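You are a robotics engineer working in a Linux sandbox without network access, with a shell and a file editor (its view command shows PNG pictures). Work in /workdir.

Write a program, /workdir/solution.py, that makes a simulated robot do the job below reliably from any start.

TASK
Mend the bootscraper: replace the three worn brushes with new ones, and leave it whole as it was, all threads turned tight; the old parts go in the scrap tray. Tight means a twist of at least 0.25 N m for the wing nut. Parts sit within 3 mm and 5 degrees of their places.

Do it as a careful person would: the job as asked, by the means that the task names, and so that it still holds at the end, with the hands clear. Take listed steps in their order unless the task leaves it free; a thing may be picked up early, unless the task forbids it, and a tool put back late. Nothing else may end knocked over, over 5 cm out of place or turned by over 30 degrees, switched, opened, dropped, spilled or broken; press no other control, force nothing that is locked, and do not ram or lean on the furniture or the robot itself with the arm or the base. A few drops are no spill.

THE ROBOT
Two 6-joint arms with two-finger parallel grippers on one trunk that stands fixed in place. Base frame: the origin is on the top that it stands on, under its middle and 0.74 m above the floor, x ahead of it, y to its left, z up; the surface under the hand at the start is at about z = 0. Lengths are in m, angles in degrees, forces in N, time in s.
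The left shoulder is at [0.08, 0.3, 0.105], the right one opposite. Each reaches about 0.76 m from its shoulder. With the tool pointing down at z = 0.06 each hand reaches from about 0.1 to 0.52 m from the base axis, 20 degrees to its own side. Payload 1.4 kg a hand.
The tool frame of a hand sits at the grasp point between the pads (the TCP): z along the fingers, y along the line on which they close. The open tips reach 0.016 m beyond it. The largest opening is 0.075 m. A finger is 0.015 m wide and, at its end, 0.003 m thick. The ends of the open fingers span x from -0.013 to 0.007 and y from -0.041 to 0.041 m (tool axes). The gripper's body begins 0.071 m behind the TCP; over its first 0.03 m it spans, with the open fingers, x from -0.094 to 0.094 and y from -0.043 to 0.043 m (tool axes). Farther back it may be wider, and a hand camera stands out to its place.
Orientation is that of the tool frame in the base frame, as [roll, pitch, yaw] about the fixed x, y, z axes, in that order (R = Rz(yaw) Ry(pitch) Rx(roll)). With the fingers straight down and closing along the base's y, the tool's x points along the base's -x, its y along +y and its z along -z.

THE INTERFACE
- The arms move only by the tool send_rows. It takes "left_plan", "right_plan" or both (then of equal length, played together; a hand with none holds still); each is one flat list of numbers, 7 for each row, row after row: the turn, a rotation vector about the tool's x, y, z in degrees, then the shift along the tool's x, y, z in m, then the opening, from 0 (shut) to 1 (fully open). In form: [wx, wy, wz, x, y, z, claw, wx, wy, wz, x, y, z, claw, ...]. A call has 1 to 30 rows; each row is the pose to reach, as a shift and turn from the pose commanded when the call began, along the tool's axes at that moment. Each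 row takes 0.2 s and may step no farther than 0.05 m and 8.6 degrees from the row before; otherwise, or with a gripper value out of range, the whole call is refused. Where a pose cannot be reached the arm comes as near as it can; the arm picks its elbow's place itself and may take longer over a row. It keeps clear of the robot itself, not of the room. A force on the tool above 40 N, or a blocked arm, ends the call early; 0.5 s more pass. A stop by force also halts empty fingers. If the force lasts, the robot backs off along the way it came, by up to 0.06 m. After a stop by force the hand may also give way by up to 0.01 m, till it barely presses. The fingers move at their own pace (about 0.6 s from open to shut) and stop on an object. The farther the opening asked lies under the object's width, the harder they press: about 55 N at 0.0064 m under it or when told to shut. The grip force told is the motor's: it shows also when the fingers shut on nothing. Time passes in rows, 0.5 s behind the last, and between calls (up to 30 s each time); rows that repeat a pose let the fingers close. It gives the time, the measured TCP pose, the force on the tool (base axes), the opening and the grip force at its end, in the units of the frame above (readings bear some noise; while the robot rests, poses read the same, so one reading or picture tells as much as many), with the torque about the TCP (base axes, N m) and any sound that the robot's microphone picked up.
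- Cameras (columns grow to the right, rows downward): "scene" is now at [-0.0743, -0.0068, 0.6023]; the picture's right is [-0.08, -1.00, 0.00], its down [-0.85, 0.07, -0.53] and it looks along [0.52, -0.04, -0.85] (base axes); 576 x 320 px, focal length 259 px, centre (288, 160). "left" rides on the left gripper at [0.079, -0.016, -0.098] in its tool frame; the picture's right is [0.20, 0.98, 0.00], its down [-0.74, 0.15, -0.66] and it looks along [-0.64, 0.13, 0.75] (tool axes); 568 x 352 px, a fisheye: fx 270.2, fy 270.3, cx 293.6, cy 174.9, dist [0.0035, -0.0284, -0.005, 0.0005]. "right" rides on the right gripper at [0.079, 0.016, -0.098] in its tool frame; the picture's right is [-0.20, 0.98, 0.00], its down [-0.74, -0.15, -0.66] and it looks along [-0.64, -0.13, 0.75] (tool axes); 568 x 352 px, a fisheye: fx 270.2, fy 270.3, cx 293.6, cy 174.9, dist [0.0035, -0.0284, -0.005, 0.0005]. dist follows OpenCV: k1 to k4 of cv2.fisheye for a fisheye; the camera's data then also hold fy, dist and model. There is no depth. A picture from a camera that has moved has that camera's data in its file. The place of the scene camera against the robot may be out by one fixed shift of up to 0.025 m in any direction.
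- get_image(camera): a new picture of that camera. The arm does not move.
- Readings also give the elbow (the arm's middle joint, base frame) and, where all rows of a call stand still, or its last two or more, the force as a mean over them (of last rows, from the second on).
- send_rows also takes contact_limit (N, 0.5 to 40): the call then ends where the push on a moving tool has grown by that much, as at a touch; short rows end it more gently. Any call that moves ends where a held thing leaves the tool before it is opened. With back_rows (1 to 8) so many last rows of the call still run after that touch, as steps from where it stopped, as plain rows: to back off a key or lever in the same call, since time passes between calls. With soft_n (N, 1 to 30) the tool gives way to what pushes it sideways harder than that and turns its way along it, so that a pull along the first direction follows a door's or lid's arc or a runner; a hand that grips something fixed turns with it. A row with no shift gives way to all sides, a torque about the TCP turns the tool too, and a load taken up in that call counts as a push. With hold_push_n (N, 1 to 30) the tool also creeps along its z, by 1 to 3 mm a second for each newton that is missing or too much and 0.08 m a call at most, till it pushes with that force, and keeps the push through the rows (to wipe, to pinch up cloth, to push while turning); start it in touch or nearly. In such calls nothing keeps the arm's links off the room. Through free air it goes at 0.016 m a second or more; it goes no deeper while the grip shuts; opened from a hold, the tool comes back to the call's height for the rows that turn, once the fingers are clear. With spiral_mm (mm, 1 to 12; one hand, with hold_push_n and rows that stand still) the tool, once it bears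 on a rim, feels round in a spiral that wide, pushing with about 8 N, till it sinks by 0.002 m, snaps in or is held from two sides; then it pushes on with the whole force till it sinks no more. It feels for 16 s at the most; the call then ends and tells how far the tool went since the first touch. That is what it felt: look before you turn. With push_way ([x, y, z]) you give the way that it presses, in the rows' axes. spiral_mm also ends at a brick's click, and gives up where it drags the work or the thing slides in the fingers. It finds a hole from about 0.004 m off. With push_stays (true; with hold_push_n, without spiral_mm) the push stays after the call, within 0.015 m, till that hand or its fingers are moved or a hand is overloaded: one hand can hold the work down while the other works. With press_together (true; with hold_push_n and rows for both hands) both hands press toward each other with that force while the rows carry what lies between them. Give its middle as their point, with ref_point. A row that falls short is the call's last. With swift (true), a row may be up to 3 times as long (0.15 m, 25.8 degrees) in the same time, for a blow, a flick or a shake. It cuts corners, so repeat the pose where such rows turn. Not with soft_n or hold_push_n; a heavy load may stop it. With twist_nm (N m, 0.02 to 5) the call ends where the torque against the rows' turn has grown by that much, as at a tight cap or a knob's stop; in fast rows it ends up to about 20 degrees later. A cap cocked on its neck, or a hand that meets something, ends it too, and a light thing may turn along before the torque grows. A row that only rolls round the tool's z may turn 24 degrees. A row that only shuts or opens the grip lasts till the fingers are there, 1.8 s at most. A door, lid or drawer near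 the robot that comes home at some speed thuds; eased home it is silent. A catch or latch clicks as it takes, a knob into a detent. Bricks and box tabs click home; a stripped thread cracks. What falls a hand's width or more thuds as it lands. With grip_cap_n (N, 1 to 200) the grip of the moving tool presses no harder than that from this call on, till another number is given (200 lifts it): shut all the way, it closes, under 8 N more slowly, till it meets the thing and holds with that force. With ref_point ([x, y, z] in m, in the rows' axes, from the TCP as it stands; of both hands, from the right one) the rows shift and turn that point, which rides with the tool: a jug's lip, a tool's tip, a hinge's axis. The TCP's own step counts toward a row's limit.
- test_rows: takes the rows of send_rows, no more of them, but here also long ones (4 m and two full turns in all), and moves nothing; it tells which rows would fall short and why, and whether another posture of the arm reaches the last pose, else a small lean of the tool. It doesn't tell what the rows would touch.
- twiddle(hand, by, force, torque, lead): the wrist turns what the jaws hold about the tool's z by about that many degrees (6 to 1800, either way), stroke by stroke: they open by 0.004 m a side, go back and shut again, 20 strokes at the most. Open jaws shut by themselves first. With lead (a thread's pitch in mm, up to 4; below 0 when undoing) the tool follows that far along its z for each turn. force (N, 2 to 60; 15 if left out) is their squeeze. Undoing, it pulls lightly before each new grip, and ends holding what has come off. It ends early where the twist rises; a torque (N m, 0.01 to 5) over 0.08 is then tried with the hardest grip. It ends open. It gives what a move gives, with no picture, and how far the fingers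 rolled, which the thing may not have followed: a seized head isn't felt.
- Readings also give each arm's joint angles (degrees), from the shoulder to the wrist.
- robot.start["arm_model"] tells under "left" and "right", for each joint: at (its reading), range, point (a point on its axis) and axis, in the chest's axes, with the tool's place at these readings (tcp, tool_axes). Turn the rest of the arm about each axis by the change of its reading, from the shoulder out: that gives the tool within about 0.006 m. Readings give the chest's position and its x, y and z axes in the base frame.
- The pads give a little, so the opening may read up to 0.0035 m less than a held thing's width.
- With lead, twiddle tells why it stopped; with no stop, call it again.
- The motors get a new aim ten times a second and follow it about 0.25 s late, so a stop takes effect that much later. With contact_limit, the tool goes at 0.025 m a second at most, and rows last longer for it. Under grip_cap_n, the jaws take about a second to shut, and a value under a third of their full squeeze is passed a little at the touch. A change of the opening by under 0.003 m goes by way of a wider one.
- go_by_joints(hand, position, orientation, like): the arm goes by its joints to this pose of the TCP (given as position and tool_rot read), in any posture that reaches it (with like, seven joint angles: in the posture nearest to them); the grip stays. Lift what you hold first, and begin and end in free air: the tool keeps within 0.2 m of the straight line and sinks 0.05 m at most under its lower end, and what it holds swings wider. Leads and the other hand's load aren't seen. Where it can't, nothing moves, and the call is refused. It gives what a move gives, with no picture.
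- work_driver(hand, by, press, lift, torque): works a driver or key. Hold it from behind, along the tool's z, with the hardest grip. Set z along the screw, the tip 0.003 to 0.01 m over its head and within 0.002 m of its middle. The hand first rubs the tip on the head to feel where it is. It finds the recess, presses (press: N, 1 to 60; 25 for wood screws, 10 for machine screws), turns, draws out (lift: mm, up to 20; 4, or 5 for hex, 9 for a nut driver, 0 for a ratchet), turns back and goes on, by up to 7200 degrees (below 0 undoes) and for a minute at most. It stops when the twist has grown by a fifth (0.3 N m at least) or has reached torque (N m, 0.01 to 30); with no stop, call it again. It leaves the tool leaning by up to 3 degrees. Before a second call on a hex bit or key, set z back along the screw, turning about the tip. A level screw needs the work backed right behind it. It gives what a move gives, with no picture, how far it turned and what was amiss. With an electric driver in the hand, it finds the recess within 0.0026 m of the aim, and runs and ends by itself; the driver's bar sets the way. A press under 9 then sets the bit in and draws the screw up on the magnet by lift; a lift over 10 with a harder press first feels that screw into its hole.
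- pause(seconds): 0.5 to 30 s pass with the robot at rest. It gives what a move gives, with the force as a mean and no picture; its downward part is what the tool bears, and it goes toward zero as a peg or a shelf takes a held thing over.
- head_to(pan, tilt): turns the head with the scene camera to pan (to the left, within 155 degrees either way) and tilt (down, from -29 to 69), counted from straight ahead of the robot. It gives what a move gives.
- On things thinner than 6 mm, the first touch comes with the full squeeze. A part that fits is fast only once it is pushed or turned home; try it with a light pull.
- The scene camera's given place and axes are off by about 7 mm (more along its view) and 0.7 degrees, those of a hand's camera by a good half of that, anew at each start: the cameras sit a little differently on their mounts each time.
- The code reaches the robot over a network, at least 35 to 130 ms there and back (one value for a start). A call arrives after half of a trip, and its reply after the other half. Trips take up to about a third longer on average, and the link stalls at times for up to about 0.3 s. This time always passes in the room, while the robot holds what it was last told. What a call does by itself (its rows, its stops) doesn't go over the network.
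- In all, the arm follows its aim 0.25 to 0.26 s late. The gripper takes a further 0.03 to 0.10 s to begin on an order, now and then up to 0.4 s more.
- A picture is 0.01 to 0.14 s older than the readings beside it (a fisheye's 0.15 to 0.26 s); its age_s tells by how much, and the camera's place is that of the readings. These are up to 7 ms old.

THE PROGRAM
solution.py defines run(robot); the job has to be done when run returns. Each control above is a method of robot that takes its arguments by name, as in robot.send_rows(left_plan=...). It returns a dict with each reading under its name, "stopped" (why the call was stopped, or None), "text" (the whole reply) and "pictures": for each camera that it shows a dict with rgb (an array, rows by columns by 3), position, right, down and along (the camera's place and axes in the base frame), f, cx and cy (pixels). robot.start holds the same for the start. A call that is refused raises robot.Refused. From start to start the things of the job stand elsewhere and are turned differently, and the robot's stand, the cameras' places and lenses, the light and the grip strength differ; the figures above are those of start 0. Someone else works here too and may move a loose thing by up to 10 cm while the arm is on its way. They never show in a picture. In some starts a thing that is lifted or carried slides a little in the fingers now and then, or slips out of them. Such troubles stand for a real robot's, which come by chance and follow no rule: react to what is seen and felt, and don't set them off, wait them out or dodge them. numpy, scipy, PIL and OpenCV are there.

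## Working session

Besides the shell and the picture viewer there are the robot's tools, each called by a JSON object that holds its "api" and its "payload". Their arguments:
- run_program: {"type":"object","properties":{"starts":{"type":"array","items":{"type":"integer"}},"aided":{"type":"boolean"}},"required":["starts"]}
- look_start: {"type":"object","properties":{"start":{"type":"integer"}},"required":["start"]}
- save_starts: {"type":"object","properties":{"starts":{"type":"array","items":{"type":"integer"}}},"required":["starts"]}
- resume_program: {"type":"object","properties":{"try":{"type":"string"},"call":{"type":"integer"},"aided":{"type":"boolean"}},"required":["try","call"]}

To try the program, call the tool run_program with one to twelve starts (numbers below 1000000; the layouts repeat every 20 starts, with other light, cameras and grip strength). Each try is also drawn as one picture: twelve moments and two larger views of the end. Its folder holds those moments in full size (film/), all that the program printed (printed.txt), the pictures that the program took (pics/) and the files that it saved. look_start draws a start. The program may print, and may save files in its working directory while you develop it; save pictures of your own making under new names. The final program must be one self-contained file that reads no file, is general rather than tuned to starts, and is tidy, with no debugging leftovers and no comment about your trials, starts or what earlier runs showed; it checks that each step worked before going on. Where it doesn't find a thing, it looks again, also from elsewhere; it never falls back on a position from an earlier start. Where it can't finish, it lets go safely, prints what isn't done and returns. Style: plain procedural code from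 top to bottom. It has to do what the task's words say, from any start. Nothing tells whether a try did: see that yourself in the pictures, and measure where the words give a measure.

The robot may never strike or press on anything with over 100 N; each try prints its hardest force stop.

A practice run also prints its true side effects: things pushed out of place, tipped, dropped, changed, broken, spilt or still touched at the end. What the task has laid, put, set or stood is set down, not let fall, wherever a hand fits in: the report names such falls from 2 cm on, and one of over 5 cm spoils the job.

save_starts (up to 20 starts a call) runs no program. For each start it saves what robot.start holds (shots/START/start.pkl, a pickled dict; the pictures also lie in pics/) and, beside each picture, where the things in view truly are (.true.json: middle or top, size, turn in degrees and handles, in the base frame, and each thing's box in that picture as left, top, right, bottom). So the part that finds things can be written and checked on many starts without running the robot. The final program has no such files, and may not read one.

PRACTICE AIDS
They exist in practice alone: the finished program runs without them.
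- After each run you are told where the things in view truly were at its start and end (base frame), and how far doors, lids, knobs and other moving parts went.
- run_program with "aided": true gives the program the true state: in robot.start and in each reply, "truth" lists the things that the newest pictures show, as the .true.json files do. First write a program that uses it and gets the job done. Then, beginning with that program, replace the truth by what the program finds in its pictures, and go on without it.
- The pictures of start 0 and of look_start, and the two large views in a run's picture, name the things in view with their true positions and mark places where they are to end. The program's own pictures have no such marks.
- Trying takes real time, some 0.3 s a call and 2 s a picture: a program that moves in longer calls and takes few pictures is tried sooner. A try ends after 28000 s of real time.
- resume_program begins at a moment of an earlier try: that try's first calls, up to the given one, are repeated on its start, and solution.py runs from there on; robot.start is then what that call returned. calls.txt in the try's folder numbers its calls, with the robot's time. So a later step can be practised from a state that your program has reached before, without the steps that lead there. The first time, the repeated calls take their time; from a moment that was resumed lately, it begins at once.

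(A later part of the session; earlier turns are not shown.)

```bash
cd /workdir/dev; cat g_handle.py
```

```text
# ---------------------------------------------------------------- picking up and setting down

def frame(host):
    return place(host) if host else np.eye(4)


def nearer_arm(T):
    return min(S["arms"].values(), key=lambda arm: reach(arm, T))


def over_base(T):
    return bool(np.all(np.abs(apply(inv(place("base")), T[:3, 3])[:2]) < (0.11, 0.14)))


def ways_round(thing, seats):
    return [seat @ turn(z=yaw) for seat in seats for yaw in range(0, 360, thing["period"])]


def grip_pose(kind, x, yaw, lean):
    """The tool's pose on a part, with the ends of the pads at the part's gripping height."""
    pads = shift(y=kind["middle"]) @ turn(z=yaw) @ down(x, 0, kind["height"] + 0.00006 * lean, 0, lean)
    return pads @ shift(0.001, 0, -0.011)


def way_in(thing, T, G):
    """The poses of a tool that holds a part by G, from the mouth of the part's seat down to T."""
    pivot = turn(z=180 * (G[0, 0] > 0)) @ shift(0.092, 0.02) if thing["period"] == 180 else np.eye(4)
    return [T @ pivot @ shift(x / 1000, y / 1000, z / 1000) @ turn(x=-roll, y=pitch) @ inv(pivot) @ G
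            for x, y, z, roll, pitch in thing["way_in"]]


def fits(arm, thing, T, G, on_base, room=0.003):
    """Whether the open hand has room to hold a part at T by G, and reaches all the way into its seat and out."""
    poses = [T @ G] + on_base * [shift(z=thing["entry"] + 0.008) @ T @ G, *way_in(thing, T, G)[:1]]
    return within_reach(arm, poses) and clearance(poses[:1], hand_points(thing["opening"]))[0] > room


def can_descend(arm, T):
    return allowed(arm, [shift(z=0.06) @ T, T])


def choose_grip(name, host, seats):
    """A hand, its pose on the thing and its sideways tilt; if there is one, such that it also reaches a seat."""
    thing, T, choices = S["things"][name], place(name), []
    ends = [T] + [frame(host) @ seat for seat in seats[:1]]
    arms = [arm for arm in S["arms"].values() if arm is nearer_arm(T) or abs(bearing(arm, T)) < 73 and reach(arm, T) < 0.6]
    arms.sort(key=lambda arm: max(reach(arm, end) for end in ends))
    offsets = np.roll(thing["offsets"], -(thing["misses"] // 2))
    grips = [grip_pose(thing, x, yaw, lean) for lean in thing["leans"] for x in offsets for yaw in (0, 180)]
    grips.sort(key=lambda G: round(intrusion([T @ G], BODY)[0], 2))
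    for tilt in (0,) if thing["host"] else (0, 5, -5, 10, -10):
        for G, arm in ((G, arm) for G in grips for arm in arms):
            if fits(arm, thing, T, tilted(G, tilt), over_base(T)):
                direct = not seats or G[2, 2] < -0.92 + 0.06 * (thing["period"] == 360) and any(
                    fits(arm, thing, frame(host) @ seat, G, host == "base") for seat in seats)
                choices.append((arm, G, tilt))
                if direct and can_descend(arm, T @ tilted(G, tilt)):
                    return choices[-1]
        for arm, G, tilt in choices:
            if can_descend(arm, T @ tilted(G, tilt)):
                return arm, G, tilt
        choices = []
    for arm in S["arms"].values():
        go_home(arm)
    thing["askew"] = thing["misses"] > 1
    raise Trouble("no hand can take hold of the %s" % name)


def tilted(G, tilt):
    return shift(z=0.0004 * abs(tilt)) @ G @ turn(x=tilt)


def take_hold(arm, name, G):
    """Note that the hand holds this thing. The pads square it up; the rest is as it was measured."""
    thing = S["things"][name]
    off = unnudge(inv(place(name) @ G) @ tool(arm)) * [1, 0, 1, 0, 1, 0]
    thing.update(host=arm["name"], seat=inv(G @ nudge(off)), misses=0)
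    arm.update({"load": thing, "held gap": arm["gap"]})


def close_on(arm, name, G, width, play=0.004, press=0.0):
    """Bring the open fingers to their pose on a part, and close them on it."""
    note_truth(name)  #D
    go(arm, place(name) @ G, step=0.015, press=press)
    if apart(tool(arm), place(name) @ G)[0] > 0.002 + play:
        raise Trouble("the fingers did not get down beside the %s" % name)
    grip(arm, 0)
    if not holds(arm, width - 0.001, play):
        raise Trouble("the fingers did not close on the %s" % name)


def pick_up(arm, name, G, tilt):
    thing, T = S["things"][name], place(name)
    host, seat, grasp, entry = thing["host"], thing["seat"], tilted(G, tilt), thing["entry"] * over_base(T)
    opening = next((wide for wide in (OPEN, 0.062) if clearance([T @ grasp], hand_points(wide))[0] > 0.008), 0)
    find(arm, host or name, T @ grasp, OPEN)
    travel(arm, shift(z=thing["hover"]) @ place(name) @ grasp, max(opening, thing["opening"]))
    if host or thing["marks"]:
        check_place(arm, host or name)
    close_on(arm, name, grasp, thing["width"])
    take_hold(arm, name, G)
    note_truth(name)  #D
    lift(arm, entry)
    if thing["kind"] == "side brush" and host:
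        held = thing["seat"]
        photo(arm)
        if apart(held, thing["seat"])[0] > 0.01:
            set_down(arm, host, seat, False)
            raise Trouble("the %s slid in the fingers" % name)
    if doorway(arm, tool(arm)) is not None:
        go(arm, doorway(arm, tool(arm)))
    note_truth(name)  #D


def doorway(arm, T):
    """If the load is hemmed in above T, as between the studs: the pose a step nearer where it is free."""
    nearer = T @ shift(y=-0.04 * np.sign(T[0, 1]))
    room = clearance([shift(z=0.02) @ P for P in (T, nearer)], bulk(arm, arm["gap"]))
    return nearer if room[0] < 0.01 < room[1] else None


def lift(arm, entry):
    above = shift(z=entry + 0.015) @ tool(arm)
    go(arm, above, step=0.012)
    if tool(arm)[2, 3] < above[2, 3] - 0.012:
        name = arm["load"]["name"]
        go(arm, tool(arm))
        lose_track(name)
        raise Trouble("the %s does not come up" % name)


def free_spots(kind, arms, reserved=(), ample=0.05):
    """Poses on the table with room for a thing, best first: off to one hand's side, or handy for both."""
    spots = [shift(x, y) @ turn(z=yaw) for x in np.arange(0.02, 0.45, 0.02) for y in np.arange(-0.6, 0.61, 0.02)
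             if all(0.18 < reach(arm, shift(x, y)) < 0.42 for arm in arms) for yaw in (0, 45, 90, 135)]
    room = clearance(spots, cloud(kind["boxes"], 0.025), [*reserved, (place("base"), LEAFLET)])
    cost = -4 * np.minimum(room, ample)
    for k, T in enumerate(spots):
        far = max(reach(arm, T) for arm in arms)
        cost[k] += far + abs(T[0, 0]) / 20 - min(T[0, 3], 0.16) if len(arms) > 1 else 0.4 * abs(far - 0.24) + 0.5 * max(0.2 - abs(T[1, 3]), 0)
    return [spots[k] for k in np.argsort(cost) if room[k] > 0.022]


def parking(arm, relay):
    """Where to put the held thing for now. Room is kept for handing brushes over and for the side brushes."""
    thing, both, reserved = arm["load"], list(S["arms"].values()), []
    if not relay:
        reserved = [(T, [box((-0.1, 0.1), (-0.032, 0.032), (0, 0.04), DARK)]) for T in free_spots(NEW_BRUSH, both)[:1]]
        for name in hosted("base") if thing["kind"] == "nut" else []:
            if name.endswith("side brush"):
                reserved += [(T, SIDE_BRUSH["boxes"]) for T in free_spots(SIDE_BRUSH, [nearer_arm(place(name))], reserved)[:1]]
    for arms, kept, room in (both if relay else [arm], reserved, 0.02), (both if relay else [arm], [], 0.008), ([arm], [], 0.003):
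        for T in free_spots(thing, arms, kept)[:80]:
            for way in T, T @ turn(z=180):
                if fits(arm, thing, way, inv(thing["seat"]), False, room) and can_descend(arm, way @ inv(thing["seat"])):
                    return way
    raise Missing("there is no room on the table for the %s" % thing["name"])


FEEL = [(0, 0)] + [(r * np.cos(a), r * np.sin(a)) for r, n in ((0.002, 6), (0.004, 6)) for a in rad(np.arange(n) * 360 / n)]


def feel_for_stud(arm, goal, entry):
    """Lower a part over the end of its stud, trying at goal and then round about it."""
    depth = min(entry, 0.012)
    for dx, dy in FEEL:
        go(arm, shift(dx, dy, entry + 0.005) @ goal, step=0.008)
        note_truth(arm["load"]["name"])  #D
        go(arm, shift(dx, dy, entry - depth) @ goal, step=0.005, press=1)
        log("  sunk %.1f" % (1000 * (goal[2, 3] + entry - tool(arm)[2, 3])))  #D
        if tool(arm)[2, 3] < goal[2, 3] + entry - 0.6 * depth:
            return True
        go(arm, shift(dx, dy, entry + 0.012) @ goal)
    return False


def approach(arm, host, seat):
    """Carry the held thing to just above its seat, and measure both anew."""
    thing = arm["load"]
    entry = thing["entry"] * (host == "base")
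    if host:
        find(arm, host, shift(z=entry) @ frame(host) @ seat @ inv(thing["seat"]))
    above = shift(z=0.045 if host == "tray" else entry + 0.018) @ frame(host) @ seat
    door = doorway(arm, above @ inv(thing["seat"]))
    travel(arm, above @ inv(thing["seat"]) if door is None else door)
    if host == "base":
        check_place(arm, host)
    elif thing["slides"]:
        photo(arm)
    if door is not None:
        go(arm, shift(z=entry + 0.018) @ frame(host) @ seat @ inv(thing["seat"]), step=0.012)


def set_down(arm, host, seat, afresh=True):
    """Lower the held thing onto the table or into its seat till it bears there, and let go."""
    thing = arm["load"]
    if afresh:
        approach(arm, host, seat)
    T, G, entry = frame(host) @ seat, inv(thing["seat"]), thing["entry"] * (host == "base")
    note_truth(thing["name"])  #D
    if not entry or not afresh or thing["kind"] == "new brush" or feel_for_stud(arm, T @ G, entry):
        if entry and thing["way_in"]:
            go(arm, *way_in(thing, T, G), step=0.006 if thing["kind"] == "new brush" else 0.01)
        go(arm, T @ G, step=0.01, press=4)
    note_truth(thing["name"])  #D
    log("  short %.1f" % (1000 * (tool(arm)[2, 3] - (T @ G)[2, 3])))  #D
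    if thing["slides"] and tool(arm)[2, 3] > (T @ G)[2, 3] + 0.003:
        photo(arm)
    if place(thing["name"])[2, 3] > T[2, 3] + (0.004 if entry else 0.022):
        thing["misses"] += 1
        go(arm, shift(z=entry + 0.025) @ T @ G, step=0.012)
        raise Trouble("the %s did not go down into its place" % thing["name"])
    let_go(arm)
    if host:
        thing.update(host=host, seat=seat)
    note_truth(thing["name"])  #D
    go(arm, shift(z=thing["hover"]) @ tool(arm), step=0.015)
    if entry and thing["slides"]:
        check_seat(arm, thing["name"])
    note_truth(thing["name"])  #D


def check_seat(arm, name):
    """Make sure that a brush has stayed down and straight in its seat."""
    pic = photo(arm)
    see(pic, "base", 0.75)
    T, share = measure(pic, name, np.r_[0.003, 0.003, 0.005, 0.04, 0.04, 0.03])
    distance, degrees = apart(T, place(name))
    if share > 0.7 and (distance > 0.006 or degrees > 5):
        lose_track(name)
        raise Trouble("the %s sits askew" % name)


def let_go(arm):
    """Stop pressing, then open the fingers a little."""
    thing, arm["load"] = arm["load"], None
    put(thing["name"], flat(place(thing["name"])), 0.003, 3)
    go(arm, shift(z=0.0005) @ tool(arm))
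    grip(arm, thing["width"] + 0.012)


def other_grips(thing):
    """Poses of the tool on a part that lies any side up, and the width there; those nearest to its top come first."""
    if thing["kind"] == "nut":
        for roll, yaw in ((roll, yaw) for roll in sorted(range(-180, 180, 5), key=abs) for yaw in (90, -90)):
            yield shift(z=0.017) @ turn(x=roll) @ grip_pose(dict(middle=0, height=-0.002), 0, yaw, 0), 0.04
    for roll in 0, 90, -90, 180:
        y, z = apply(turn(x=-roll), corners_of(thing))[:, 1:].T
        y = y[z > z.max() - 0.015]
        face = dict(middle=(y.min() + y.max()) / 2, height=z.max() - 0.011)
        for lean, x in ((lean, x) for lean in (0, 15, 30) for x in np.array([0, 0.3, -0.3]) * size_of(thing)[2]):
            for yaw in 0, 180:
                yield turn(x=roll) @ grip_pose(face, x, yaw, lean), np.ptp(y)


def pick_up_askew(name):
    """Take hold of a part that lies askew, wherever the hand finds room."""
    T = place(name)
    arms = sorted(S["arms"].values(), key=lambda arm: reach(arm, T))
    for G, width, tilt in ((*grip, tilt) for tilt in (0, 15, -15) for grip in other_grips(S["things"][name])):
        poses = [shift(z=rise) @ T @ G @ turn(x=tilt) for rise in np.arange(0, 0.009, 0.001)]
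        for opening in (OPEN, min(width + 0.014, OPEN)) if poses[0][2, 2] < -0.5 else ():
            free = ((clearance(poses, hand_points(opening, 0.02), TABLE_TOP) > 0)
                    & (clearance(poses, hand_points(opening, 0), TABLE_TOP) > 0.003))
            grasp = poses[free.argmax()]
            for arm in arms if free.any() else ():
                if has_access(arm, grasp):
                    log("GRIP askew", name, arm["name"], "tool tilt %.0f on part %.0f" % (180 - tilt_of(grasp), 180 - tilt_of(G)), "opening", opening, "rise", free.argmax(), tilt)  #D
                    travel(arm, grasp @ shift(z=-0.04), opening)
                    close_on(arm, name, inv(T) @ grasp, width, 0.011, 1)
                    return take_hold(arm, name, G)
    raise Missing("no hand can take hold of the %s where it lies" % name)


def has_access(arm, T):
    """Whether the hand gets to T and away again, along its fingers as well as upwards."""
    poses = [shift(z=0.04) @ T @ shift(z=-0.04), T @ shift(z=-0.04), T, shift(z=0.04) @ T]
    return not intrusion([T], BODY)[0] and within_reach(arm, poses) and allowed(arm, poses) and way_to(arm, poses[1])


def stand_up(arm):
    """Put the held part on the table as nearly upright as the hand can turn it, and let it settle."""
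    thing, opening = arm["load"], min(arm["gap"] + 0.012, OPEN)
    spots = np.array([T @ turn(z=yaw) for T in free_spots(thing, [arm], (), 0.1)[:300] for yaw in (0, 180)])
    points = hand_points(opening)
    for roll in sorted(range(-180, 180, 5), key=abs):
        grasp = shift(z=-apply(turn(x=roll), corners_of(thing))[:, 2].min()) @ turn(x=roll) @ inv(thing["seat"])
        if grasp[2, 2] > -0.3 or apply(grasp, points)[:, 2].min() < 0.001:
            continue
        room = clearance(spots @ grasp, np.r_[points, points - [0, 0, 0.04]])
        both_ways = np.minimum(room.reshape(-1, 2).min(1), 0.015).repeat(2)
        for k in np.argsort(-both_ways, kind="stable"):
            T, out = spots[k] @ grasp, rad(bearing(arm, spots[k]))
            if room[k] > 0.008 and abs(T[:2, 2] @ [np.cos(out), np.sin(out)]) < 0.4 and has_access(arm, T):
                log("STAND UP", thing["name"], "roll", roll, "tool tilt %.0f" % (180 - tilt_of(T)), (1000 * T[:3, 3]).round())  #D
                travel(arm, shift(z=0.03) @ T)
                go(arm, T, step=0.01, press=2)
                note_truth(thing["name"])  #D
                lose_track(thing["name"])
                go(arm, tool(arm))
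                grip(arm, opening)
                return go(arm, T @ shift(z=-0.04), shift(z=0.04) @ T @ shift(z=-0.04), step=0.01)
    raise Missing("there is no room on the table for the %s" % thing["name"])


def bring(name, host=None, seats=()):
    """Carry a part to one of these seats, or to a free spot; by way of the table if no hand reaches both ends."""
    thing = S["things"][name]
    seats = ways_round(thing, seats)
    for _ in range(16):
        try:
            if thing["lost"]:
                search(name)
            if thing["host"] not in SIDE:
                pick_up_askew(name) if thing["askew"] else pick_up(*choose_grip_logged(name, host, seats))
            arm = S["arms"][thing["host"]]
            if thing["askew"]:
                stand_up(arm)
                continue
            for seat in seats if thing["misses"] < 2 else ():
                if fits(arm, thing, frame(host) @ seat, inv(thing["seat"]), host == "base"):
                    return set_down(arm, host, seat)
            set_down(arm, None, parking(arm, bool(seats) and not thing["misses"]))
            if not seats:
                return None
        except Trouble as trouble:
            if thing["host"] not in SIDE:
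                thing["misses"] += 1
                if thing["askew"] or thing["misses"] > 3:
                    lose_track(name)
            recover(trouble)
    raise Missing("the %s could not be brought to its place" % name)


def choose_grip_logged(name, host, seats):
    arm, G, tilt = choose_grip(name, host, seats)
    log("GRIP", name, arm["name"], G[:3, 3].round(3), "lean %.0f" % np.degrees(np.arccos(-G[2, 2])), tilt)  #D
    return arm, name, G, tilt


def recover(trouble):
    """Free an empty hand that is down among the things."""
    print("Trying again:", trouble)
    log("TROUBLE", trouble)  #D
    for arm in S["arms"].values():
        if not arm["load"] and not arm["home"]:
            grip(arm, max(arm["gap"] + 0.01, 0.052))
            go(arm, shift(z=np.clip(0.1 - tool(arm)[2, 3], 0.025, 0.06)) @ tool(arm))
        if not arm["home"]:
            settle(arm)
```

```bash
cd /workdir/dev; cat h_job.py z_debug.py x5.py x8.py x9.py mkres.py mock.py mock2.py mocks.sh view.py replay.py ed.py
```

```text
# ---------------------------------------------------------------- the wing nuts

NUT_GRIP = grip_pose(NUT, 0, 0, 10)


def nut_at(side, height, yaw):
    """The pose of a nut this far up its stud, with its wings along yaw."""
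    return shift(*(place("base") @ NUT_SEATS[side])[:3, 3] + [0, 0, height]) @ turn(z=yaw)


def roll(arm, side, height, start, end, lead=0.0, step=16, opening=None, **options):
    """Turn the hand round the stud from one yaw to another, rising by lead for each turn."""
    yaws = np.linspace(start, end, int(abs(end - start) / step) + 2)[1:]
    return follow(arm, [nut_at(side, height + lead * (yaw - start) / 360, yaw) @ NUT_GRIP for yaw in yaws],
                  opening, swift=step > 8, **options)


def grip_nut(side, height):
    """Take a nut on its stud by the hub, with the nearer hand. Returns the arm and the yaw of the wings."""
    arm = nearer_arm(nut_at(side, 0, 0))
    out = bearing(arm, nut_at(side, 0, 0))
    yaw = out + wrap(heading(place(side + " wing nut")) - out, 180)
    for _ in range(7):
        try:
            find(arm, "base", nut_at(side, height, out) @ NUT_GRIP, OPEN)
            travel(arm, nut_at(side, height + NUT["hover"], yaw) @ NUT_GRIP)
            check_place(arm, "base")
            go(arm, nut_at(side, height, yaw) @ NUT_GRIP, step=0.01)
            grip(arm, 0)
            if holds(arm, NUT["width"] - 0.001):
                return arm, yaw
            yaw = out + wrap(yaw + 60 - out, 180)
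            raise Trouble("the fingers did not close on the hub of the %s wing nut" % side)
        except Trouble as trouble:
            recover(trouble)
    raise Trouble("the %s wing nut cannot be gripped on its stud" % side)


def regrip(arm, side, height, start, end, look):
    """Open, turn back by half a turn and close on the hub again."""
    grip(arm, OPEN)
    roll(arm, side, height, start, end)
    if look:
        doubt("base", 0.001, 0.3)
        see(photo(arm), "base", 0.75)
        go(arm, nut_at(side, height, end) @ NUT_GRIP)
    grip(arm, 0)
    return holds(arm, NUT["width"] - 0.001)


def unscrew(side):
    """Undo a nut by half turns under a light pull, till it comes up in the fingers."""
    name, height = side + " wing nut", 0.0
    arm, yaw = grip_nut(side, height)
    out = bearing(arm, nut_at(side, 0, 0))
    for stroke in range(24):
        before = tool(arm)[2, 3]
        roll(arm, side, height, yaw, out + 90, PITCH, 16 if stroke else 8, press=-4 if stroke else 0)
        height = min(height + PITCH * (out + 90 - yaw) / 360, THREAD)
        S["things"][name]["seat"] = inv(place("base")) @ nut_at(side, height, out + 90)
        note_truth(name)  #D
        log("  rose %.1f h %.1f" % (1000 * (tool(arm)[2, 3] - before), 1000 * height))  #D
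        if tool(arm)[2, 3] > before + 0.0035:
            S["things"][name].update(host=arm["name"], seat=inv(NUT_GRIP), misses=0)
            arm.update({"load": S["things"][name], "held gap": arm["gap"]})
            return lift(arm, NUT["entry"])
        yaw = out - 90
        if not regrip(arm, side, height, out + 90, yaw, stroke % 3 == 0):
            recover(Trouble("the fingers missed the hub of the " + name))
            arm, yaw = grip_nut(side, height)
    raise Missing("the %s does not come off" % name)


def tighten(side):
    """Run a nut down by half turns under a light push. Returns whether the twist stopped the hand at the thread's end."""
    name, height = side + " wing nut", THREAD
    arm, yaw = grip_nut(side, height)
    out = bearing(arm, nut_at(side, 0, 0))
    for stroke in range(24):
        stopped = roll(arm, side, height, yaw, out - 90, PITCH, 16 if height > PITCH else 6.5, press=2, twist_nm=0.4)
        end = out + wrap(heading(tool(arm) @ turn(y=180)) - out)
        height = max(height + PITCH * (end - yaw) / 360, 0)
        S["things"][name]["seat"] = inv(place("base")) @ nut_at(side, height, end)
        note_truth(name)  #D
        if stopped:
            follow(arm, [nut_at(side, height, end - more) @ NUT_GRIP for more in (3, 6, 9, 9)])
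            twist = arm["moment"][2]
            log("  TWIST", twist, "h %.1f" % (1000 * height))  #D
            note_truth(name)  #D
            go(arm, tool(arm))
            if twist > 0.45:
                break
        yaw = end + 180 if end < out - 80 else end
        if not regrip(arm, side, height, end, yaw, stroke % 3 == 0):
            recover(Trouble("the fingers missed the hub of the " + name))
            arm, yaw = grip_nut(side, height)
    else:
        height = THREAD
    grip(arm, OPEN)
    go(arm, shift(z=0.03) @ tool(arm))
    return height < THREAD / 2


def take_off_nut(side):
    """Undo a nut and put it aside. If it falls where no hand gets at it, that is seen to once the base is bare."""
    name = side + " wing nut"
    try:
        unscrew(side)
    except Trouble as trouble:
        recover(trouble)
    if S["things"][name]["host"] == "base":
        raise Missing("the %s could not be undone" % name)
    try:
        bring(name)
    except Missing as why:
        if S["things"][name]["host"] in SIDE:
            raise
        print("For later:", why)
        log("LATER", why)  #D
        lose_track(name)


def put_on_nut(side):
    """Set a nut on its stud and turn it tight. If it does not run down, take it off and begin again."""
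    name, stud = side + " wing nut", place("base") @ NUT_SEATS[side]
    for _ in range(3):
        bring(name, "base", [inv(place("base")) @ nut_at(side, THREAD, bearing(nearer_arm(stud), stud) + 20)])
        try:
            if tighten(side):
                S["things"][name]["tight"] = True
                return
            unscrew(side)
        except Trouble as trouble:
            if S["things"][name]["host"] == "base":
                lose_track(name)
            recover(trouble)
    raise Missing("the %s does not get tight" % name)


# ---------------------------------------------------------------- the job

def left_to_do():
    """The steps of the job that are not done, in words."""
    goals = {"worn brush": "tray", "new brush": "base", "side brush": "base"}
    steps = ["the %s is not %s" % (name, "in the tray" if goals[thing["kind"]] == "tray" else "on the base")
             for name, thing in S["things"].items() if thing["host"] != goals.get(thing["kind"], thing["host"])]
    steps += ["the %s is not tightened" % name for name, thing in S["things"].items()
              if thing["kind"] == "nut" and "tight" not in thing]
    return steps or ["no brush is replaced"]


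def withdraw(arm):
    """Put down what the hand still holds, and move it out of the way."""
    try:
        if arm["load"]:
            stand_up(arm)
        go_home(arm)
    except (Trouble, Missing) as why:
        print("The %s hand stays where it is:" % arm["name"], why)
        log("STAYS", why)  #D


def run(robot):
    begin(robot)
    try:
        survey()
        for side in "right", "left":
            take_off_nut(side)
            bring(side + " side brush")
        for k, seat in enumerate(TRAY_SEATS):
            bring("worn brush %d" % (k + 1), "tray", [seat])
        for name in [name for name, thing in S["things"].items() if thing["lost"]]:
            bring(name)
        for seat in SOLE_SEATS[::-1]:
            loose = [name for name in hosted(None) if name.startswith("new brush")]
            bring(min(loose, key=lambda name: norm(place(name)[:2, 3])), "base", [seat])
        for side in "left", "right":
            bring(side + " side brush", "base", [SIDE_SEATS[side]])
            put_on_nut(side)
        print("Done: the new brushes are in, both wing nuts are tight, and the worn brushes are in the tray.")
        log("DONE")  #D
    except (Trouble, Missing) as why:
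        print("Stopped, because %s. Not done: %s." % (why, "; ".join(left_to_do())))
        log("NOT DONE", why)  #D
    for arm in sorted(S["arms"].values(), key=lambda arm: not arm["load"]):
        withdraw(arm)

import pickle, sys, time, base64, zlib, copy, traceback
DBG = dict(lines=[], pics=[], moves=[], fits=[], checks=[], calls=0, step=0, depth=0)
np.set_printoptions(suppress=True, linewidth=200)
def log(*a):
    DBG["lines"].append(" ".join(str(x) for x in a))
    if a[0] == "TROUBLE":
        DBG["troubles"] = DBG.get("troubles", 0) + 1
        if DBG["troubles"] > globals().get("MAX_TROUBLES", 99): raise KeyboardInterrupt
def note_fit(pic, T, points, good):
    DBG["fits"].append((pic.get("n"), pixels(pic, apply(T, points)).astype(np.float32), good))
def state():
    return pickle.dumps({k: v for k, v in S.items() if k != "robot"})
def note_photo(pic):
    pic["n"] = len(DBG["pics"])
    raw = {k: v for k, v in pic.items() if k not in ("img", "maps", "hidden", "rgb", "arm")}
    DBG["pics"].append(dict(pic=raw, png=cv2.imencode(".png", pic["rgb"])[1], hidden=np.packbits(pic["hidden"]), arm=pic["arm"] and pic["arm"]["name"], S=zlib.compress(state()), truth=DBG.get("truth")))
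    log("PHOTO", pic["n"], pic["arm"]["name"] if pic["arm"] else "scene")
def note_move(arm, reply, options):
    DBG["moves"].append(dict(name=arm["name"], sent=arm["sent"], read=arm["read"], q=arm["q"], qs=arm["aim"], F=arm["force"], M=arm["moment"], opt=options, stop=reply["stopped"], truth=reply.get("truth"), tool=tool(arm), t=reply["time_s"], load=arm["load"] and arm["load"]["name"]))
    T = tool(arm)
    std = ("stopped", "stops so far", "text", "time_s", "chest", "head pan", "truth", "pictures", "left_", "right_", "left joints allow", "right joints allow")
    odd = {k: v for k, v in reply.items() if not k.startswith(std)}
    log("t%.0f" % reply["time_s"], "c%d" % DBG["calls"], arm["name"][0], (T[:3, 3] * 1000).round(1), "yaw %.1f" % heading(T @ turn(y=180)), "z", np.degrees(T[:2, 2]).round(1), "lag", (arm["q"] - arm["aim"]).round(1),
        "F", arm["force"], "Mz", arm["moment"][2], "gap %.1f" % (1000 * arm["gap"]), reply[arm["name"] + "_gripper_force"], options or "", (reply["stopped"] or "")[:200], odd or "")
def note_truth(name):
    if not DBG.get("truth"): return
    key = {"new": "green", "wor": "worn"}.get(name[:3], "wing" if "nut" in name else "black")
    T = place(name); c = apply(T, {"green": (0, 0, .019), "worn": (0, 0, .019), "wing": (0, 0, .011), "black": (0, -.016, .032)}[key])
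    ts = [t for t in DBG["truth"] if t["name"].startswith(key)]; b = [t for t in DBG["truth"] if t["name"].startswith("boots")]
    if not ts: return log("      TRUE none")
    t = min(ts, key=lambda t: norm(c - t["centre"]))
    log("      TRUE", name, (1000 * np.array(t["centre"])).round(), t["yaw"], t["tilt"], "est-true", (1000 * (c - t["centre"])).round(1), "%.1f" % wrap(heading(T) - t["yaw"], 180),
        *(["base", b[0]["centre"][:2], b[0]["yaw"], "est-true", (1000 * (place("base")[:2, 3] - b[0]["centre"][:2])).round(1)] if b else []))
class Counted:
    def __init__(self, robot): self._r = robot; self.start = robot.start; self.Refused = robot.Refused
    def __getattr__(self, key):
        def call(**kw):
            reply = getattr(self._r, key)(**kw); DBG["calls"] += 1
            DBG["truth"] = reply.get("truth") or DBG.get("truth"); DBG["reply"] = {k: v for k, v in reply.items() if k != "pictures"}
            if reply["time_s"] > globals().get("MAX_TIME", 9999) if "time_s" in reply else 0: raise KeyboardInterrupt
            return reply
        return call
def dump():
    open("log.txt", "w").write("\n".join(DBG["lines"]) + "\n")
    DBG["S"] = state()
    pickle.dump(DBG, open("log.pkl", "wb"))
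def stepped(f):
    def g(*a, **k):
        if DBG["depth"]: return f(*a, **k)
        DBG["step"] += 1
        if RESUME and DBG["step"] < RESUME[0]: return
        if DBG["step"] > globals().get("LAST_STEP", 99): raise KeyboardInterrupt
        DBG["checks"].append((DBG["step"], DBG["calls"], zlib.compress(state()), f.__name__))
        log("STEP", DBG["step"], "call", DBG["calls"], f.__name__, a[:2], "cpu %.0f" % time.process_time()); DBG["depth"] = 1
        try: return f(*a, **k)
        finally: DBG["depth"] = 0
    return g
RESUME = globals().get("RESUME")
for _n in STEPS if "STEPS" in globals() else ("survey", "take_off_nut", "bring", "put_on_nut"): globals()[_n] = stepped(globals()[_n])
_begin = begin
def begin(robot):
    global RESUME
    if "STATES" in globals(): RESUME = pick_state(robot)
    if RESUME:
        S.update(pickle.loads(zlib.decompress(base64.b64decode(RESUME[2]))), robot=robot); DBG["calls"] = RESUME[1]; freshen()
    else: _begin(robot)
_run = run
def run(robot):
    DBG["truth"] = robot.start.get("truth")
    try:
        _run(Counted(robot))
    except KeyboardInterrupt: pass
    except Exception:
        log(traceback.format_exc()); raise
    finally:
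        dump()
MAX_TROUBLES=20
MAX_TIME=2000
MAX_TROUBLES=12
MAX_TIME=900
STEPS=("survey","unscrew","trial")
def search(name): raise KeyboardInterrupt
def true_of(key,near):
    ts=[t for t in DBG["truth"] if t["name"].startswith(key)]
    return min(ts,key=lambda t:norm(np.array(t["centre"])[:2]-near[:2]))
def look_round(arm,name,key,h):
    was=place(name)[:3,3]
    go(arm,shift(z=.03)@tool(arm)); go_home(arm); scene_photo()
    T=shift(*was[:2]); T=T@turn(z=bearing(arm,T))@down(-.04,0,.15); travel(arm,T,OPEN); photo(arm)
    update(S["robot"].pause(seconds=.5))
    t=true_of(key,was); p=np.array(t["centre"]); log("LIES",t); out=bearing(arm,shift(*p))
    for yaw in out-50,out,out+50:
        T=shift(*p)@turn(z=yaw)@down(0,0,h,0,10); T=shift(z=max(lack_of_height(skyline(),[T],bulk(arm,OPEN))[0],0))@T
        try:
            if allowed(arm,[T]): travel(arm,T,OPEN); pic=photo(arm); see(pic,"base",.7)
        except Trouble as e: log("TROUBLE",e)
    return true_of(key,p)
def trial(name,key,T,h,again=True):
    arm=S["arms"]["right" if key!="green" else "left"]; th=S["things"][name]
    travel(arm,T)
    if arm["load"]: lose(arm)
    else: put(name,flat(T),.003,3); th["lost"]=True
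    grip(arm,OPEN)
    t=look_round(arm,name,key,h); p=np.array(t["centre"])
    DBG["checks"].append((100+DBG["step"],DBG["calls"],zlib.compress(state()),"dropped")); log("DROPPED call",DBG["calls"],t)
    if not again: return
    out=bearing(arm,shift(*p)); G=down(p[0],p[1],max(p[2]+(.008 if key=="wing" else .004),.0185),out+wrap(t["yaw"]-out,180),10)
    try:
        travel(arm,shift(z=.05)@G,.05 if key=="wing" else OPEN); go(arm,G,step=.012); grip(arm,0); go(arm,shift(z=.05)@G)
    except Trouble as e: log("TROUBLE",e)
def run(robot):
    begin(robot); survey(); B=place("base"); r,l=S["arms"]["right"],S["arms"]["left"]
    def at(x,y,z,yaw=0,roll=0): return B@down(x,y,z,yaw,10)@turn(x=roll)
    if B[1,3]<-.05:
        unscrew("right"); n="right wing nut"
        for k,T in enumerate([at(-.035,-.1,.135,60),at(-.17,-.1,.11,20,15),at(-.03,-.27,.11,0),at(-.03,-.02,.115,40),at(-.05,-.13,.125,60),at(-.18,-.05,.07,10,25),at(-.07,-.065,.125,30)]):
            trial(n,"wing",T,.05)
    else:
        n=min([k for k in hosted(None) if k.startswith("new")],key=lambda k:reach(l,place(k)))
< truncated lines 309-319 >
...wZ2fG3tmGZEaSmPmnidVOJ4p5GxzXxJ48sH6/SWSPJnab3mAZ703cdvZrFTv3ud/TJF7AS1Wzygaesrmvq6T5k2fstGbVOvQ1eQc0VfakoT+MFsCvVIzRJ0Rp8txatraxdJ62ljZ/O76At2KXwq1h4sXV2/tcLzQQTAF8jZ5HDhPHDbzFEqdrMapKY/+69AYiRL1u9PitYUz+bBWd92FfbI/IpvfWD55gDhMBXEqekVhS0cLYL12hmOt1YsXG6XcEfpN3mQH9j+SC0PhSe/zNIJxcJ1DW/kXqT0MbuuPUWzV6IxXpujtikmeMVZzdHJ8WHyyGQ0u7z9KdpIkVwtMWy+jl4WNrG2BL+n4CY+nt3Dyt/yp00MLt8j18MGtviNNzZ3MQvSLXmfFIF1vXv7p0yKvD0BmBwVCc+l13Bu6epYPL3xzy3rdOZ/WNpKsMHu8tol67rmpc0MpsVfwelVc7z/eRxIxUwtbs2RGVYqyye2NY8cRkO9wlOq+/3qH/GGuJ/MFx+5phIpMxhk4yZmZMa/kuFfHGEhMXtD8yDdZiOVc/JnrFNhBG2pscPtYMYzIiNOUq8zwwp9ELF540P8GiNj8Su341Gov/prg3/OFBbKN1dITEzFi3LowP9xX7ubF2XEg946LfB4bB0c3Z29aGdNj+7J/3nHfmTcZhtZL/M5gJjFCaCUozQ2kWKM0KpdmgNDuU5oDSnFCaC0pzQ2keKM0LpfmgND+UFoDS0MYEgxCUFobSIlBaFEqLQWlItOTkA7OgXw9LBjDFTOkoBdZZmekZ4BZIVj7QJ2S0P+x7TxRxK11s3F/I57Z4A1J7glRx57iGTOE/7/e/EODamwaUXx7VIXY9c569YX6oFkfLvP1/7612Tr7YaG/EwqLLC1QHjsAyAo5Ga3vsx9H2gGcI0R6vVywmJ2Ftj/3KXtXN+j7n7IVE7I/d2XrHHlgMTaj7fWn/obbl4aeMLth/EPMI+CNx3/5GY7HblG+X9icJRFhuOXHMvud2BkN+4x24+GZgiyYg+xAk1dVidzSsnAeDB/Zc1xcX2HpZOYCbIvlBkDZIVgiEHx/m4AGufT9CjGzBEQ50bng8AjojqxtIeP0HgqwerK5ClAERE2r93/x+vz+/z+TWBrVW+41sIfxzWuftL7QFef6m/eQQ6ws3F7TY/553ysQNmFRKPMRWx15qtJ+a2pEce+fS/scp83mq5syzV4wp/7vBqNH+huHnwzzApMEzeWVToGcvcWXAZAKOhClG107PRkfWLLx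J5vyO/6GGX20c8mUc7yYv0XI40eYSfjUw3CHvk/6ZtO4AB78lxzLkFgU7HHyrE8g1y/UA2MiF+FNh7Nql52oOYJxQBq9BdrA+MFZbB22UL4HkxhVAI2FtjWs++s3VXsru+w+W9ilOC9rrbr9rc/qCn5w50LYGrKGgBWtrRD0AWwCRtoXYBpSGNB+Q2hrhwVCdAW1pIODuELwAInXAFdbWyFpLIFKLjm1f37Pv0v4c3uxNpjPe7TedUuKxsL7dHpLfr9nLzNvO0r7z7f55z4OX8qZcsr80kT1Y5PlZ+71B0xT7Sg/ud9jV8uMF09n9EzxlhGQmr7W3//Al5ojM+/05nD8XpG8mMlK34I0B0bgtO8yvYEZq1DSfU2dbAxxWKSy+0rgw2MHtZh2n5nxopO5mQqrQsvaAedAWWNZerNbBmggQLewHUFsaHyERewSvVmjrYj+0sEVpXWSdxuvJmoO+Rx36bBzYryszH9+m7bD81UX1B4rhDtpvH+g7bwhwWL+SfaZPc7DDy6KsiFtPoJ68RCBypf9PDayae2n/7K1ftx6e+24/Q+HHXI6iXPvtS1RVZ6Vfs299K2Qnufvt/srDHIbeSpfsQx++l+/NPWff87/gelbrwf0TzWQ9xe3O7m8+ukC58cYG+4w1M7JkRd/vd2A7/kDpDJGRi9K0yLoJdDLeZoU4VLcElJaE0lJQWhpKy0BpWSgtB6XlobQClFaE0kpQWhlKq0BpVSitBqXVobQGlNaE0lpQWhtK60BpXSgN9usDoO/8sh6C/NjDkZGak6IAafFOEF6pZRBqVFraw5KalwIe8gD3TTO4etiKkxNzEoumTAZGmTNHHLS/PaUNGCyQWsQN2KACSZmCA/D5frBUaakeANmKaFg=')]
def pick_state(robot):
    def d(s):
        A=pickle.loads(zlib.decompress(base64.b64decode(s[2])))["arms"]
        return sum(norm(A[n]["read"][:3,3]-robot.start[n+"_position"]) for n in A)
    return min(STATES,key=d)
def freshen():
    for n,t in S["things"].items():
        for k,K in dict(nut=NUT,worn=WORN_BRUSH,new=NEW_BRUSH,side=SIDE_BRUSH,base=BASE,tray=TRAY).items():
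            if k in n: t.update(K)
        t.setdefault("askew",False)
STEPS=()
def run(robot):
    begin(robot)
    try:
        bring("right wing nut")
    except (Trouble,Missing) as e: log("NOT DONE",e)
"""mkres.py out.py 'python code for the job' run:checkid ... -> script that resumes from whichever state matches the robot"""
import sys,pickle,base64
states=[]
for a in sys.argv[3:]:
    run,k=a.split(':'); D=pickle.load(open(f'/workdir/runs/{run}/log.pkl','rb')); c=[c for c in D['checks'] if c[0]==int(k)][0]
    states.append((c[0],c[1],base64.b64encode(c[2]).decode())); print(run,'step',c[0],'call',c[1],c[3])
job=sys.argv[2]
open(sys.argv[1],'w').write('''
MAX_TROUBLES=12
MAX_TIME=9999
STATES=%r
def pick_state(robot):
    def d(s):
        A=pickle.loads(zlib.decompress(base64.b64decode(s[2])))["arms"]
        return sum(norm(A[n]["read"][:3,3]-robot.start[n+"_position"]) for n in A)
    return min(STATES,key=d)
def freshen():
    for n,t in S["things"].items():
        for k,K in dict(nut=NUT,worn=WORN_BRUSH,new=NEW_BRUSH,side=SIDE_BRUSH,base=BASE,tray=TRAY).items():
            if k in n: t.update(K)
        t.setdefault("askew",False)
'''%(states,)+(('''STEPS=()
def run(robot):
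    begin(robot)
    try:
        %s
    except (Trouble,Missing) as e: log("NOT DONE",e)
'''%job) if job else ''))
"""Kinematic dry run of the planning on the saved layouts: mock.py seed start..."""
from replay import *
import sol
from scipy.spatial.transform import Rotation as Rot
class Mock:
    class Refused(Exception): pass
    def __init__(s,start): s.start=start; s.t=0; s.q={}; s.cmd={}; s.gap={}; s.tw=0; s.leaf=9; s.h={}
    def reply(s,stopped=None,**k):
        r=dict(stopped=stopped,time_s=s.t,**k)
        for n,a in S['arms'].items():
            q=s.q.get(n,a["motors"]); T=forward(a,q)[0]; g=s.gap.get(n,.075)
            r.update({n+'_position':T[:3,3],n+'_tool_rot':Rot.from_matrix(T[:3,:3]).as_euler('xyz',degrees=True),n+'_joint angles':np.insert(q,2,0),n+'_finger_gap':g,n+'_gripper_force':50*(a['opening']==0),n+'_ft_force':[0,0,0],n+'_moment':[0,0,.6]})
        return r
    def test_rows(s,**k): return dict(text='every row is in reach')
    def go_by_joints(s,**k): raise s.Refused()
    def pause(s,**k): s.t+=.5; return s.reply()
    def head_to(s,**k): s.t+=1; return s.reply()
    def send_rows(s,left_plan=None,right_plan=None,swift=False,**o):
        n='left' if left_plan else 'right'; a=S['arms'][n]; rows=np.array(left_plan or right_plan).reshape(-1,7); assert len(rows)<=30
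        C=s.cmd.get(n,a['read']); q=s.q.get(n,a["motors"]); last=C; aim=q; k=3 if swift else 1
        for r in rows:
            T=C@nudge(np.r_[r[3:6],rad(r[:3])]); d,g=apart(last,T); assert d<=.05*k and g<=8.6*k,(d,g); last=T
            aim,m=inverse(a,T,aim); assert m>0,('limit',aim); tgt=aim-strain(a,aim)-sag(a,aim); fr=FRICTION+DRAG*(reach(a,T)-.2); q=tgt-np.clip(tgt-q,-fr,fr); s.t+=.2
            pts=hand_points(s.gap.get(n,.075))
            if a['load']: pts=np.r_[pts,apply(a['load']['seat'],cloud(a['load']['boxes']))]
            E=a['chest']
            for ax,p,an in zip(a['axes'][:2],a['points'][:2],rad(q-a['at'])): E=E@pose(rot(ax*an),p-rot(ax*an)@p)
            s.elbow=min(getattr(s,'elbow',9),S['ends']['left']-apply(E,a['points'][2])[1])
            P=apply(tool(a,q=q),pts); L=s.L; x0=L['centre'][0]-L['size'][1]/2
            lf=np.max([(x0+.73*P[:,2]-P[:,0])*.81,np.abs(P[:,1]-L['centre'][1])-.21,P[:,2]-.265],0).min(); s.leaf=min(s.leaf,lf)
            cl=clearance([tool(a,q=q)],pts)[0] if sys._getframe(4).f_code.co_name=='travel' else 1
            if cl<.006: log('CLOSE',round(1000*cl),(1000*tool(a,q=q)[:3,3]).round())
            if a['load'] and sys._getframe(4).f_code.co_name=='travel': s.h.setdefault(a['load']['kind'],[]).append(P[:,2].min())
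            if lf<.02: log("LEAF",round(1000*lf),(1000*tool(a,q=q)[:3,3]).round())
        s.cmd[n]=last; s.q[n]=q; s.t+=.5; op=rows[-1,6]*.075
        if op==0:
            if a['load']: op=a['load']['width']
            else: op=min((t for t in S['things'].values() if 'width' in t),key=lambda t:norm(apply(place(t['name']),(0,t['middle'],t['height']))-tool(a,q=q)[:3,3]))['width']
        s.t+=abs(op-s.gap.get(n,.075))*6; s.gap[n]=op
        if 'twist_nm' in o:
            s.tw+=1
            if s.tw%13==0: s.cmd[n]=forward(a,q)[0]; return s.reply('twist')
        return s.reply()
def dry(st,seed,verbose=False):
    T=shot(st); m=Mock(R.start); m.L=[t for t in T if t['name']=='leaflet'][0]; rng=np.random.default_rng(seed*100+st)
    DBG.update(lines=[],moves=[],checks=[],step=0,calls=0,depth=0)
    def survey():
        by=[t for t in T if t['name']=='bootscraper base'][0]['centre'][1]; S['ends']=dict(left=by+.59,right=by-.59)
        for a in S['arms'].values():
            S['x'][a['index'][:6]]=np.clip(rng.normal(size=6),-2,2)*ARM_SD[:6]*(seed>0); go(a,shift(z=.05)@tool(a)); travel(a,down(.22,.3*a['side'],.16)); go(a,down(.2,.3*a['side'],.11,0,-15)); go_home(a)
        k=0
        for t in T:
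            P=shift(*t['centre'][:2])@turn(z=t['yaw'])
            if t['name']=='bootscraper base': enter('base',BASE); put('base',P@turn(z=90),.001,1)
            if t['name']=='scrap tray': enter('tray',TRAY); put('tray',P@turn(z=wrap(t['yaw'],90)-t['yaw']),.001,1)
            if t['name'].startswith('green'): k+=1; enter('new brush %d'%k,NEW_BRUSH); put('new brush %d'%k,P,.001,1)
        for k,seat in enumerate(SOLE_SEATS): enter('worn brush %d'%(k+1),WORN_BRUSH,'base',seat)
        for side in SIDE: enter(side+' side brush',SIDE_BRUSH,'base',SIDE_SEATS[side]); enter(side+' wing nut',NUT,'base',NUT_SEATS[side])
    sol.survey=survey; sol.photo=lambda a:None; sol.see=lambda *a:1.; sol.respot=lambda *a:True; sol.check_place=lambda *a:None; sol.check_seat=lambda *a:None; sol.dump=lambda:None; sol.check_load=lambda a:None
    t0=time.time(); sol.run(m); L=DBG['lines']
    sp=[-float(l.split()[6]) for l in L if l.startswith(' travel')]
    print('start',st,'t %.0f cpu %.0f'%(m.t,time.time()-t0),'leaf %.0f elbow %.0f'%(1000*m.leaf,1000*m.elbow),'lack',sorted(sp)[:3],'close',sorted(int(l.split()[1]) for l in L if l.startswith('CLOSE'))[:3],{k[:4]:(len(v),round(1000*np.mean(v)),round(1000*np.max(v))) for k,v in m.h.items()},'|',' '.join(l.split()[1][0]+l.split()[2][0]+':'+l.split()[4][0]+l.split()[-2]+('/'+l.split()[-1] if l.split()[-1]!='0' else '') for l in L if l.startswith('GRIP')),[l for l in L if l.startswith(('TROUBLE','NOT'))][:3],flush=True)
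    open('/tmp/mock_%d.txt'%st,'w').write('\n'.join(L))
    return draw(st,m.L)
def draw(st,L):
    im=np.full((320,520,3),235,np.uint8); px=lambda P:np.round(np.c_[260-400*P[:,1],300-400*P[:,0]]).astype(np.int32)
    def poly(T,b,c): cv2.polylines(im,[px(apply(T,[(b[0][0],b[0][1],0),(b[1][0],b[0][1],0),(b[1][0],b[1][1],0),(b[0][0],b[1][1],0)]))],True,c,1)
    for b in ROBOT+[box((0,.7),S['ends'].values(),(0,0),0)]: poly(np.eye(4),b,(0,0,0))
    poly(shift(*L['centre'][:2]),box((-.096,.096),(-.21,.21),(0,0),0),(150,150,150))
    for c in DBG['checks']+[(0,0,zlib.compress(state()))]:
        S.update(pickle.loads(zlib.decompress(c[2])))
        for n in hosted(None):
            for b in S['things'][n]['boxes'][:2]: poly(place(n),b,{'n':(0,160,0),'b':(200,0,0),'t':(0,0,200),'w':(0,100,160)}.get(n[0],(160,0,160)))
    for e,f in zip(DBG['moves'],DBG['moves'][1:]):
        if e['load'] and not f['load'] and e['tool'][2,3]<.022: cv2.circle(im,tuple(px(e['tool'][None,:3,3])[0]),3,(0,120,255),-1)
    cv2.putText(im,str(st),(4,16),0,.6,(0,0,0),2); return im
if __name__=='__main__':
    ims=[dry(int(st),int(sys.argv[1])) for st in sys.argv[2:]]
    while len(ims)%3: ims.append(ims[0]*0)
    cv2.imwrite('/workdir/pics/m.png',np.vstack([np.hstack(ims[i:i+3]) for i in range(0,len(ims),3)]))
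"""Dry run of picking askew parts and standing them up: mock2.py seed start..."""
from mock import *
import mock
def trial(st,seed,n):
    rng=np.random.default_rng(seed*100+st); out=[]
    def job(robot):
        sol._begin(robot); sol.survey(); s0=state(); m=robot; m0=copy.deepcopy((m.q,m.cmd,m.gap))
        for k in range(n):
            S.update(pickle.loads(s0)); m.q,m.cmd,m.gap=copy.deepcopy(m0)
            name,roll=[('right wing nut',122),('right wing nut',90),('right side brush',54),('right side brush',90),('right side brush',-90),('right side brush',180),('new brush 1',90),('new brush 1',180)][k%8]
            th=S['things'][name]; lose_track(name)
            for _ in range(999):
                T=shift(rng.uniform(.08,.45),rng.uniform(-.5,.5))@turn(z=rng.uniform(0,360))@turn(x=roll); T=shift(z=-apply(T,corners_of(th))[:,2].min())@T
                if clearance([T],apply(np.eye(4),cloud(th['boxes'])))[0]>.002 and norm(T[:2,3]-place('base')[:2,3])<.4 and not intrusion([T],cloud(th['boxes']))[0]: break
            put(name,T,.002,2); th.update(lost=False,askew=True); DBG['lines']=[]; t0=time.time(); ts=m.t
            try:
                sol.holds=lambda *a:True
                pick_up_askew(name); stand_up(S['arms'][th['host']]); go_home(S['arms']['left']); go_home(S['arms']['right']); res=''
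            except (Trouble,Missing) as e: res='FAIL '+str(e)
            L=DBG['lines']; r=min(reach(a,T) for a in S['arms'].values())
            print(st,name[-9:],roll,'r %.2f'%r,(1000*T[:2,3]).round(),'|',*[' '.join(l.split()[5:]) for l in L if l.startswith(('GRIP','STAND'))],res,'t %.0f cpu %.0f'%(m.t-ts,time.time()-t0),[l for l in L if l.startswith(('CLOSE','LEAF'))][:1] or '',flush=True)
    sol.run=job; mock.draw=lambda *a:None
    import io,contextlib
    dry(st,seed)
for st in sys.argv[3:]: trial(int(st),int(sys.argv[1]),int(sys.argv[2]))
#!/bin/bash
# mocks.sh seed "a b c" "d e f"
cd /workdir/dev; (OMP_NUM_THREADS=1 python3 mock.py $1 $2 > /tmp/a.txt 2>&1 &  OMP_NUM_THREADS=1 python3 mock.py $1 $3 > /tmp/b.txt 2>&1; wait); cat /tmp/a.txt /tmp/b.txt
import sys,pickle,cv2,numpy as np
# view.py rundir cols scale idx... [crop=x0,y0,x1,y1] [raw]
def load(run): return pickle.load(open(f'/workdir/runs/{run}/log.pkl','rb'))
def rgb(e): return cv2.imdecode(e['png'],1)
if __name__=='__main__':
    D=load(sys.argv[1]); cols=int(sys.argv[2]); sc=float(sys.argv[3]); ims=[]; crop=None
    for a in sys.argv[4:]:
        if a.startswith('crop='): crop=[int(int(v)*sc) for v in a[5:].split(',')]
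    for a in sys.argv[4:]:
        if not a.lstrip('-').isdigit(): continue
        i=int(a)%len(D['pics']); im=cv2.resize(rgb(D['pics'][i])[:,:,::-1],None,fx=sc,fy=sc,interpolation=cv2.INTER_CUBIC); im=(255*(im/255.)**.7).astype(np.uint8)
        if 'raw' not in sys.argv:
          for j,uv,good in D['fits']:
            if j==i:
                for u,g in zip((uv+.5)*sc-.5,good): cv2.circle(im,tuple(np.round(u*16).astype(int)),14,(0,255,0) if g else (0,0,255),-1,cv2.LINE_AA,4)
        im=np.ascontiguousarray(im[::-1,::-1])
        if crop: im=np.ascontiguousarray(im[crop[1]:crop[3],crop[0]:crop[2]])
        cv2.putText(im,str(i),(4,16),0,.6,(0,255,255),2); ims.append(im)
    h=max(i.shape[0] for i in ims); w=max(i.shape[1] for i in ims); ims=[np.pad(i,((0,h-i.shape[0]),(0,w-i.shape[1]),(0,0))) for i in ims]
    while len(ims)%cols: ims.append(ims[0]*0)
    cv2.imwrite('/workdir/pics/m.png',np.vstack([np.hstack(ims[i:i+cols]) for i in range(0,len(ims),cols)]))
import sys,pickle,cv2,numpy as np,time,zlib
import sol
from sol import *
def load(run): return pickle.load(open(f'/workdir/runs/{run}/log.pkl','rb'))
def restore(D,i,state=True):
    e=D['pics'][i]; pic=classify(dict(e['pic'],rgb=cv2.imdecode(e['png'],1)))
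    pic['hidden']=np.unpackbits(e['hidden'])[:pic['hidden'].size].reshape(pic['hidden'].shape)>0
    if state: S.update(pickle.loads(zlib.decompress(e['S'])))
    pic['arm']=S['arms'][e['arm']] if e['arm'] else None
    return pic
import json,glob
class R: pass
def shot(s):
    R.start=pickle.load(open(f'/workdir/shots/{s}/start.pkl','rb')); sol._begin(R); T={}
    for f in glob.glob(f'/workdir/shots/{s}/pics/*.true.json'):
        for t in json.load(open(f))['things']:
            if 'centre' in t: T[(t['name'],tuple(t['centre']))]=t
    return list(T.values())
np.set_printoptions(precision=3,linewidth=200,suppress=True)
def sub(f,a,b,n=1):
    s=open(f).read(); assert s.count(a)>=1,(f,a); open(f,'w').write(s.replace(a,b) if n==0 else s.replace(a,b,n))
def between(f,a,b,new):
    s=open(f).read(); i=s.index(a); j=s.index(b,i) if b else len(s); open(f,'w').write(s[:i]+new+s[j:])
```

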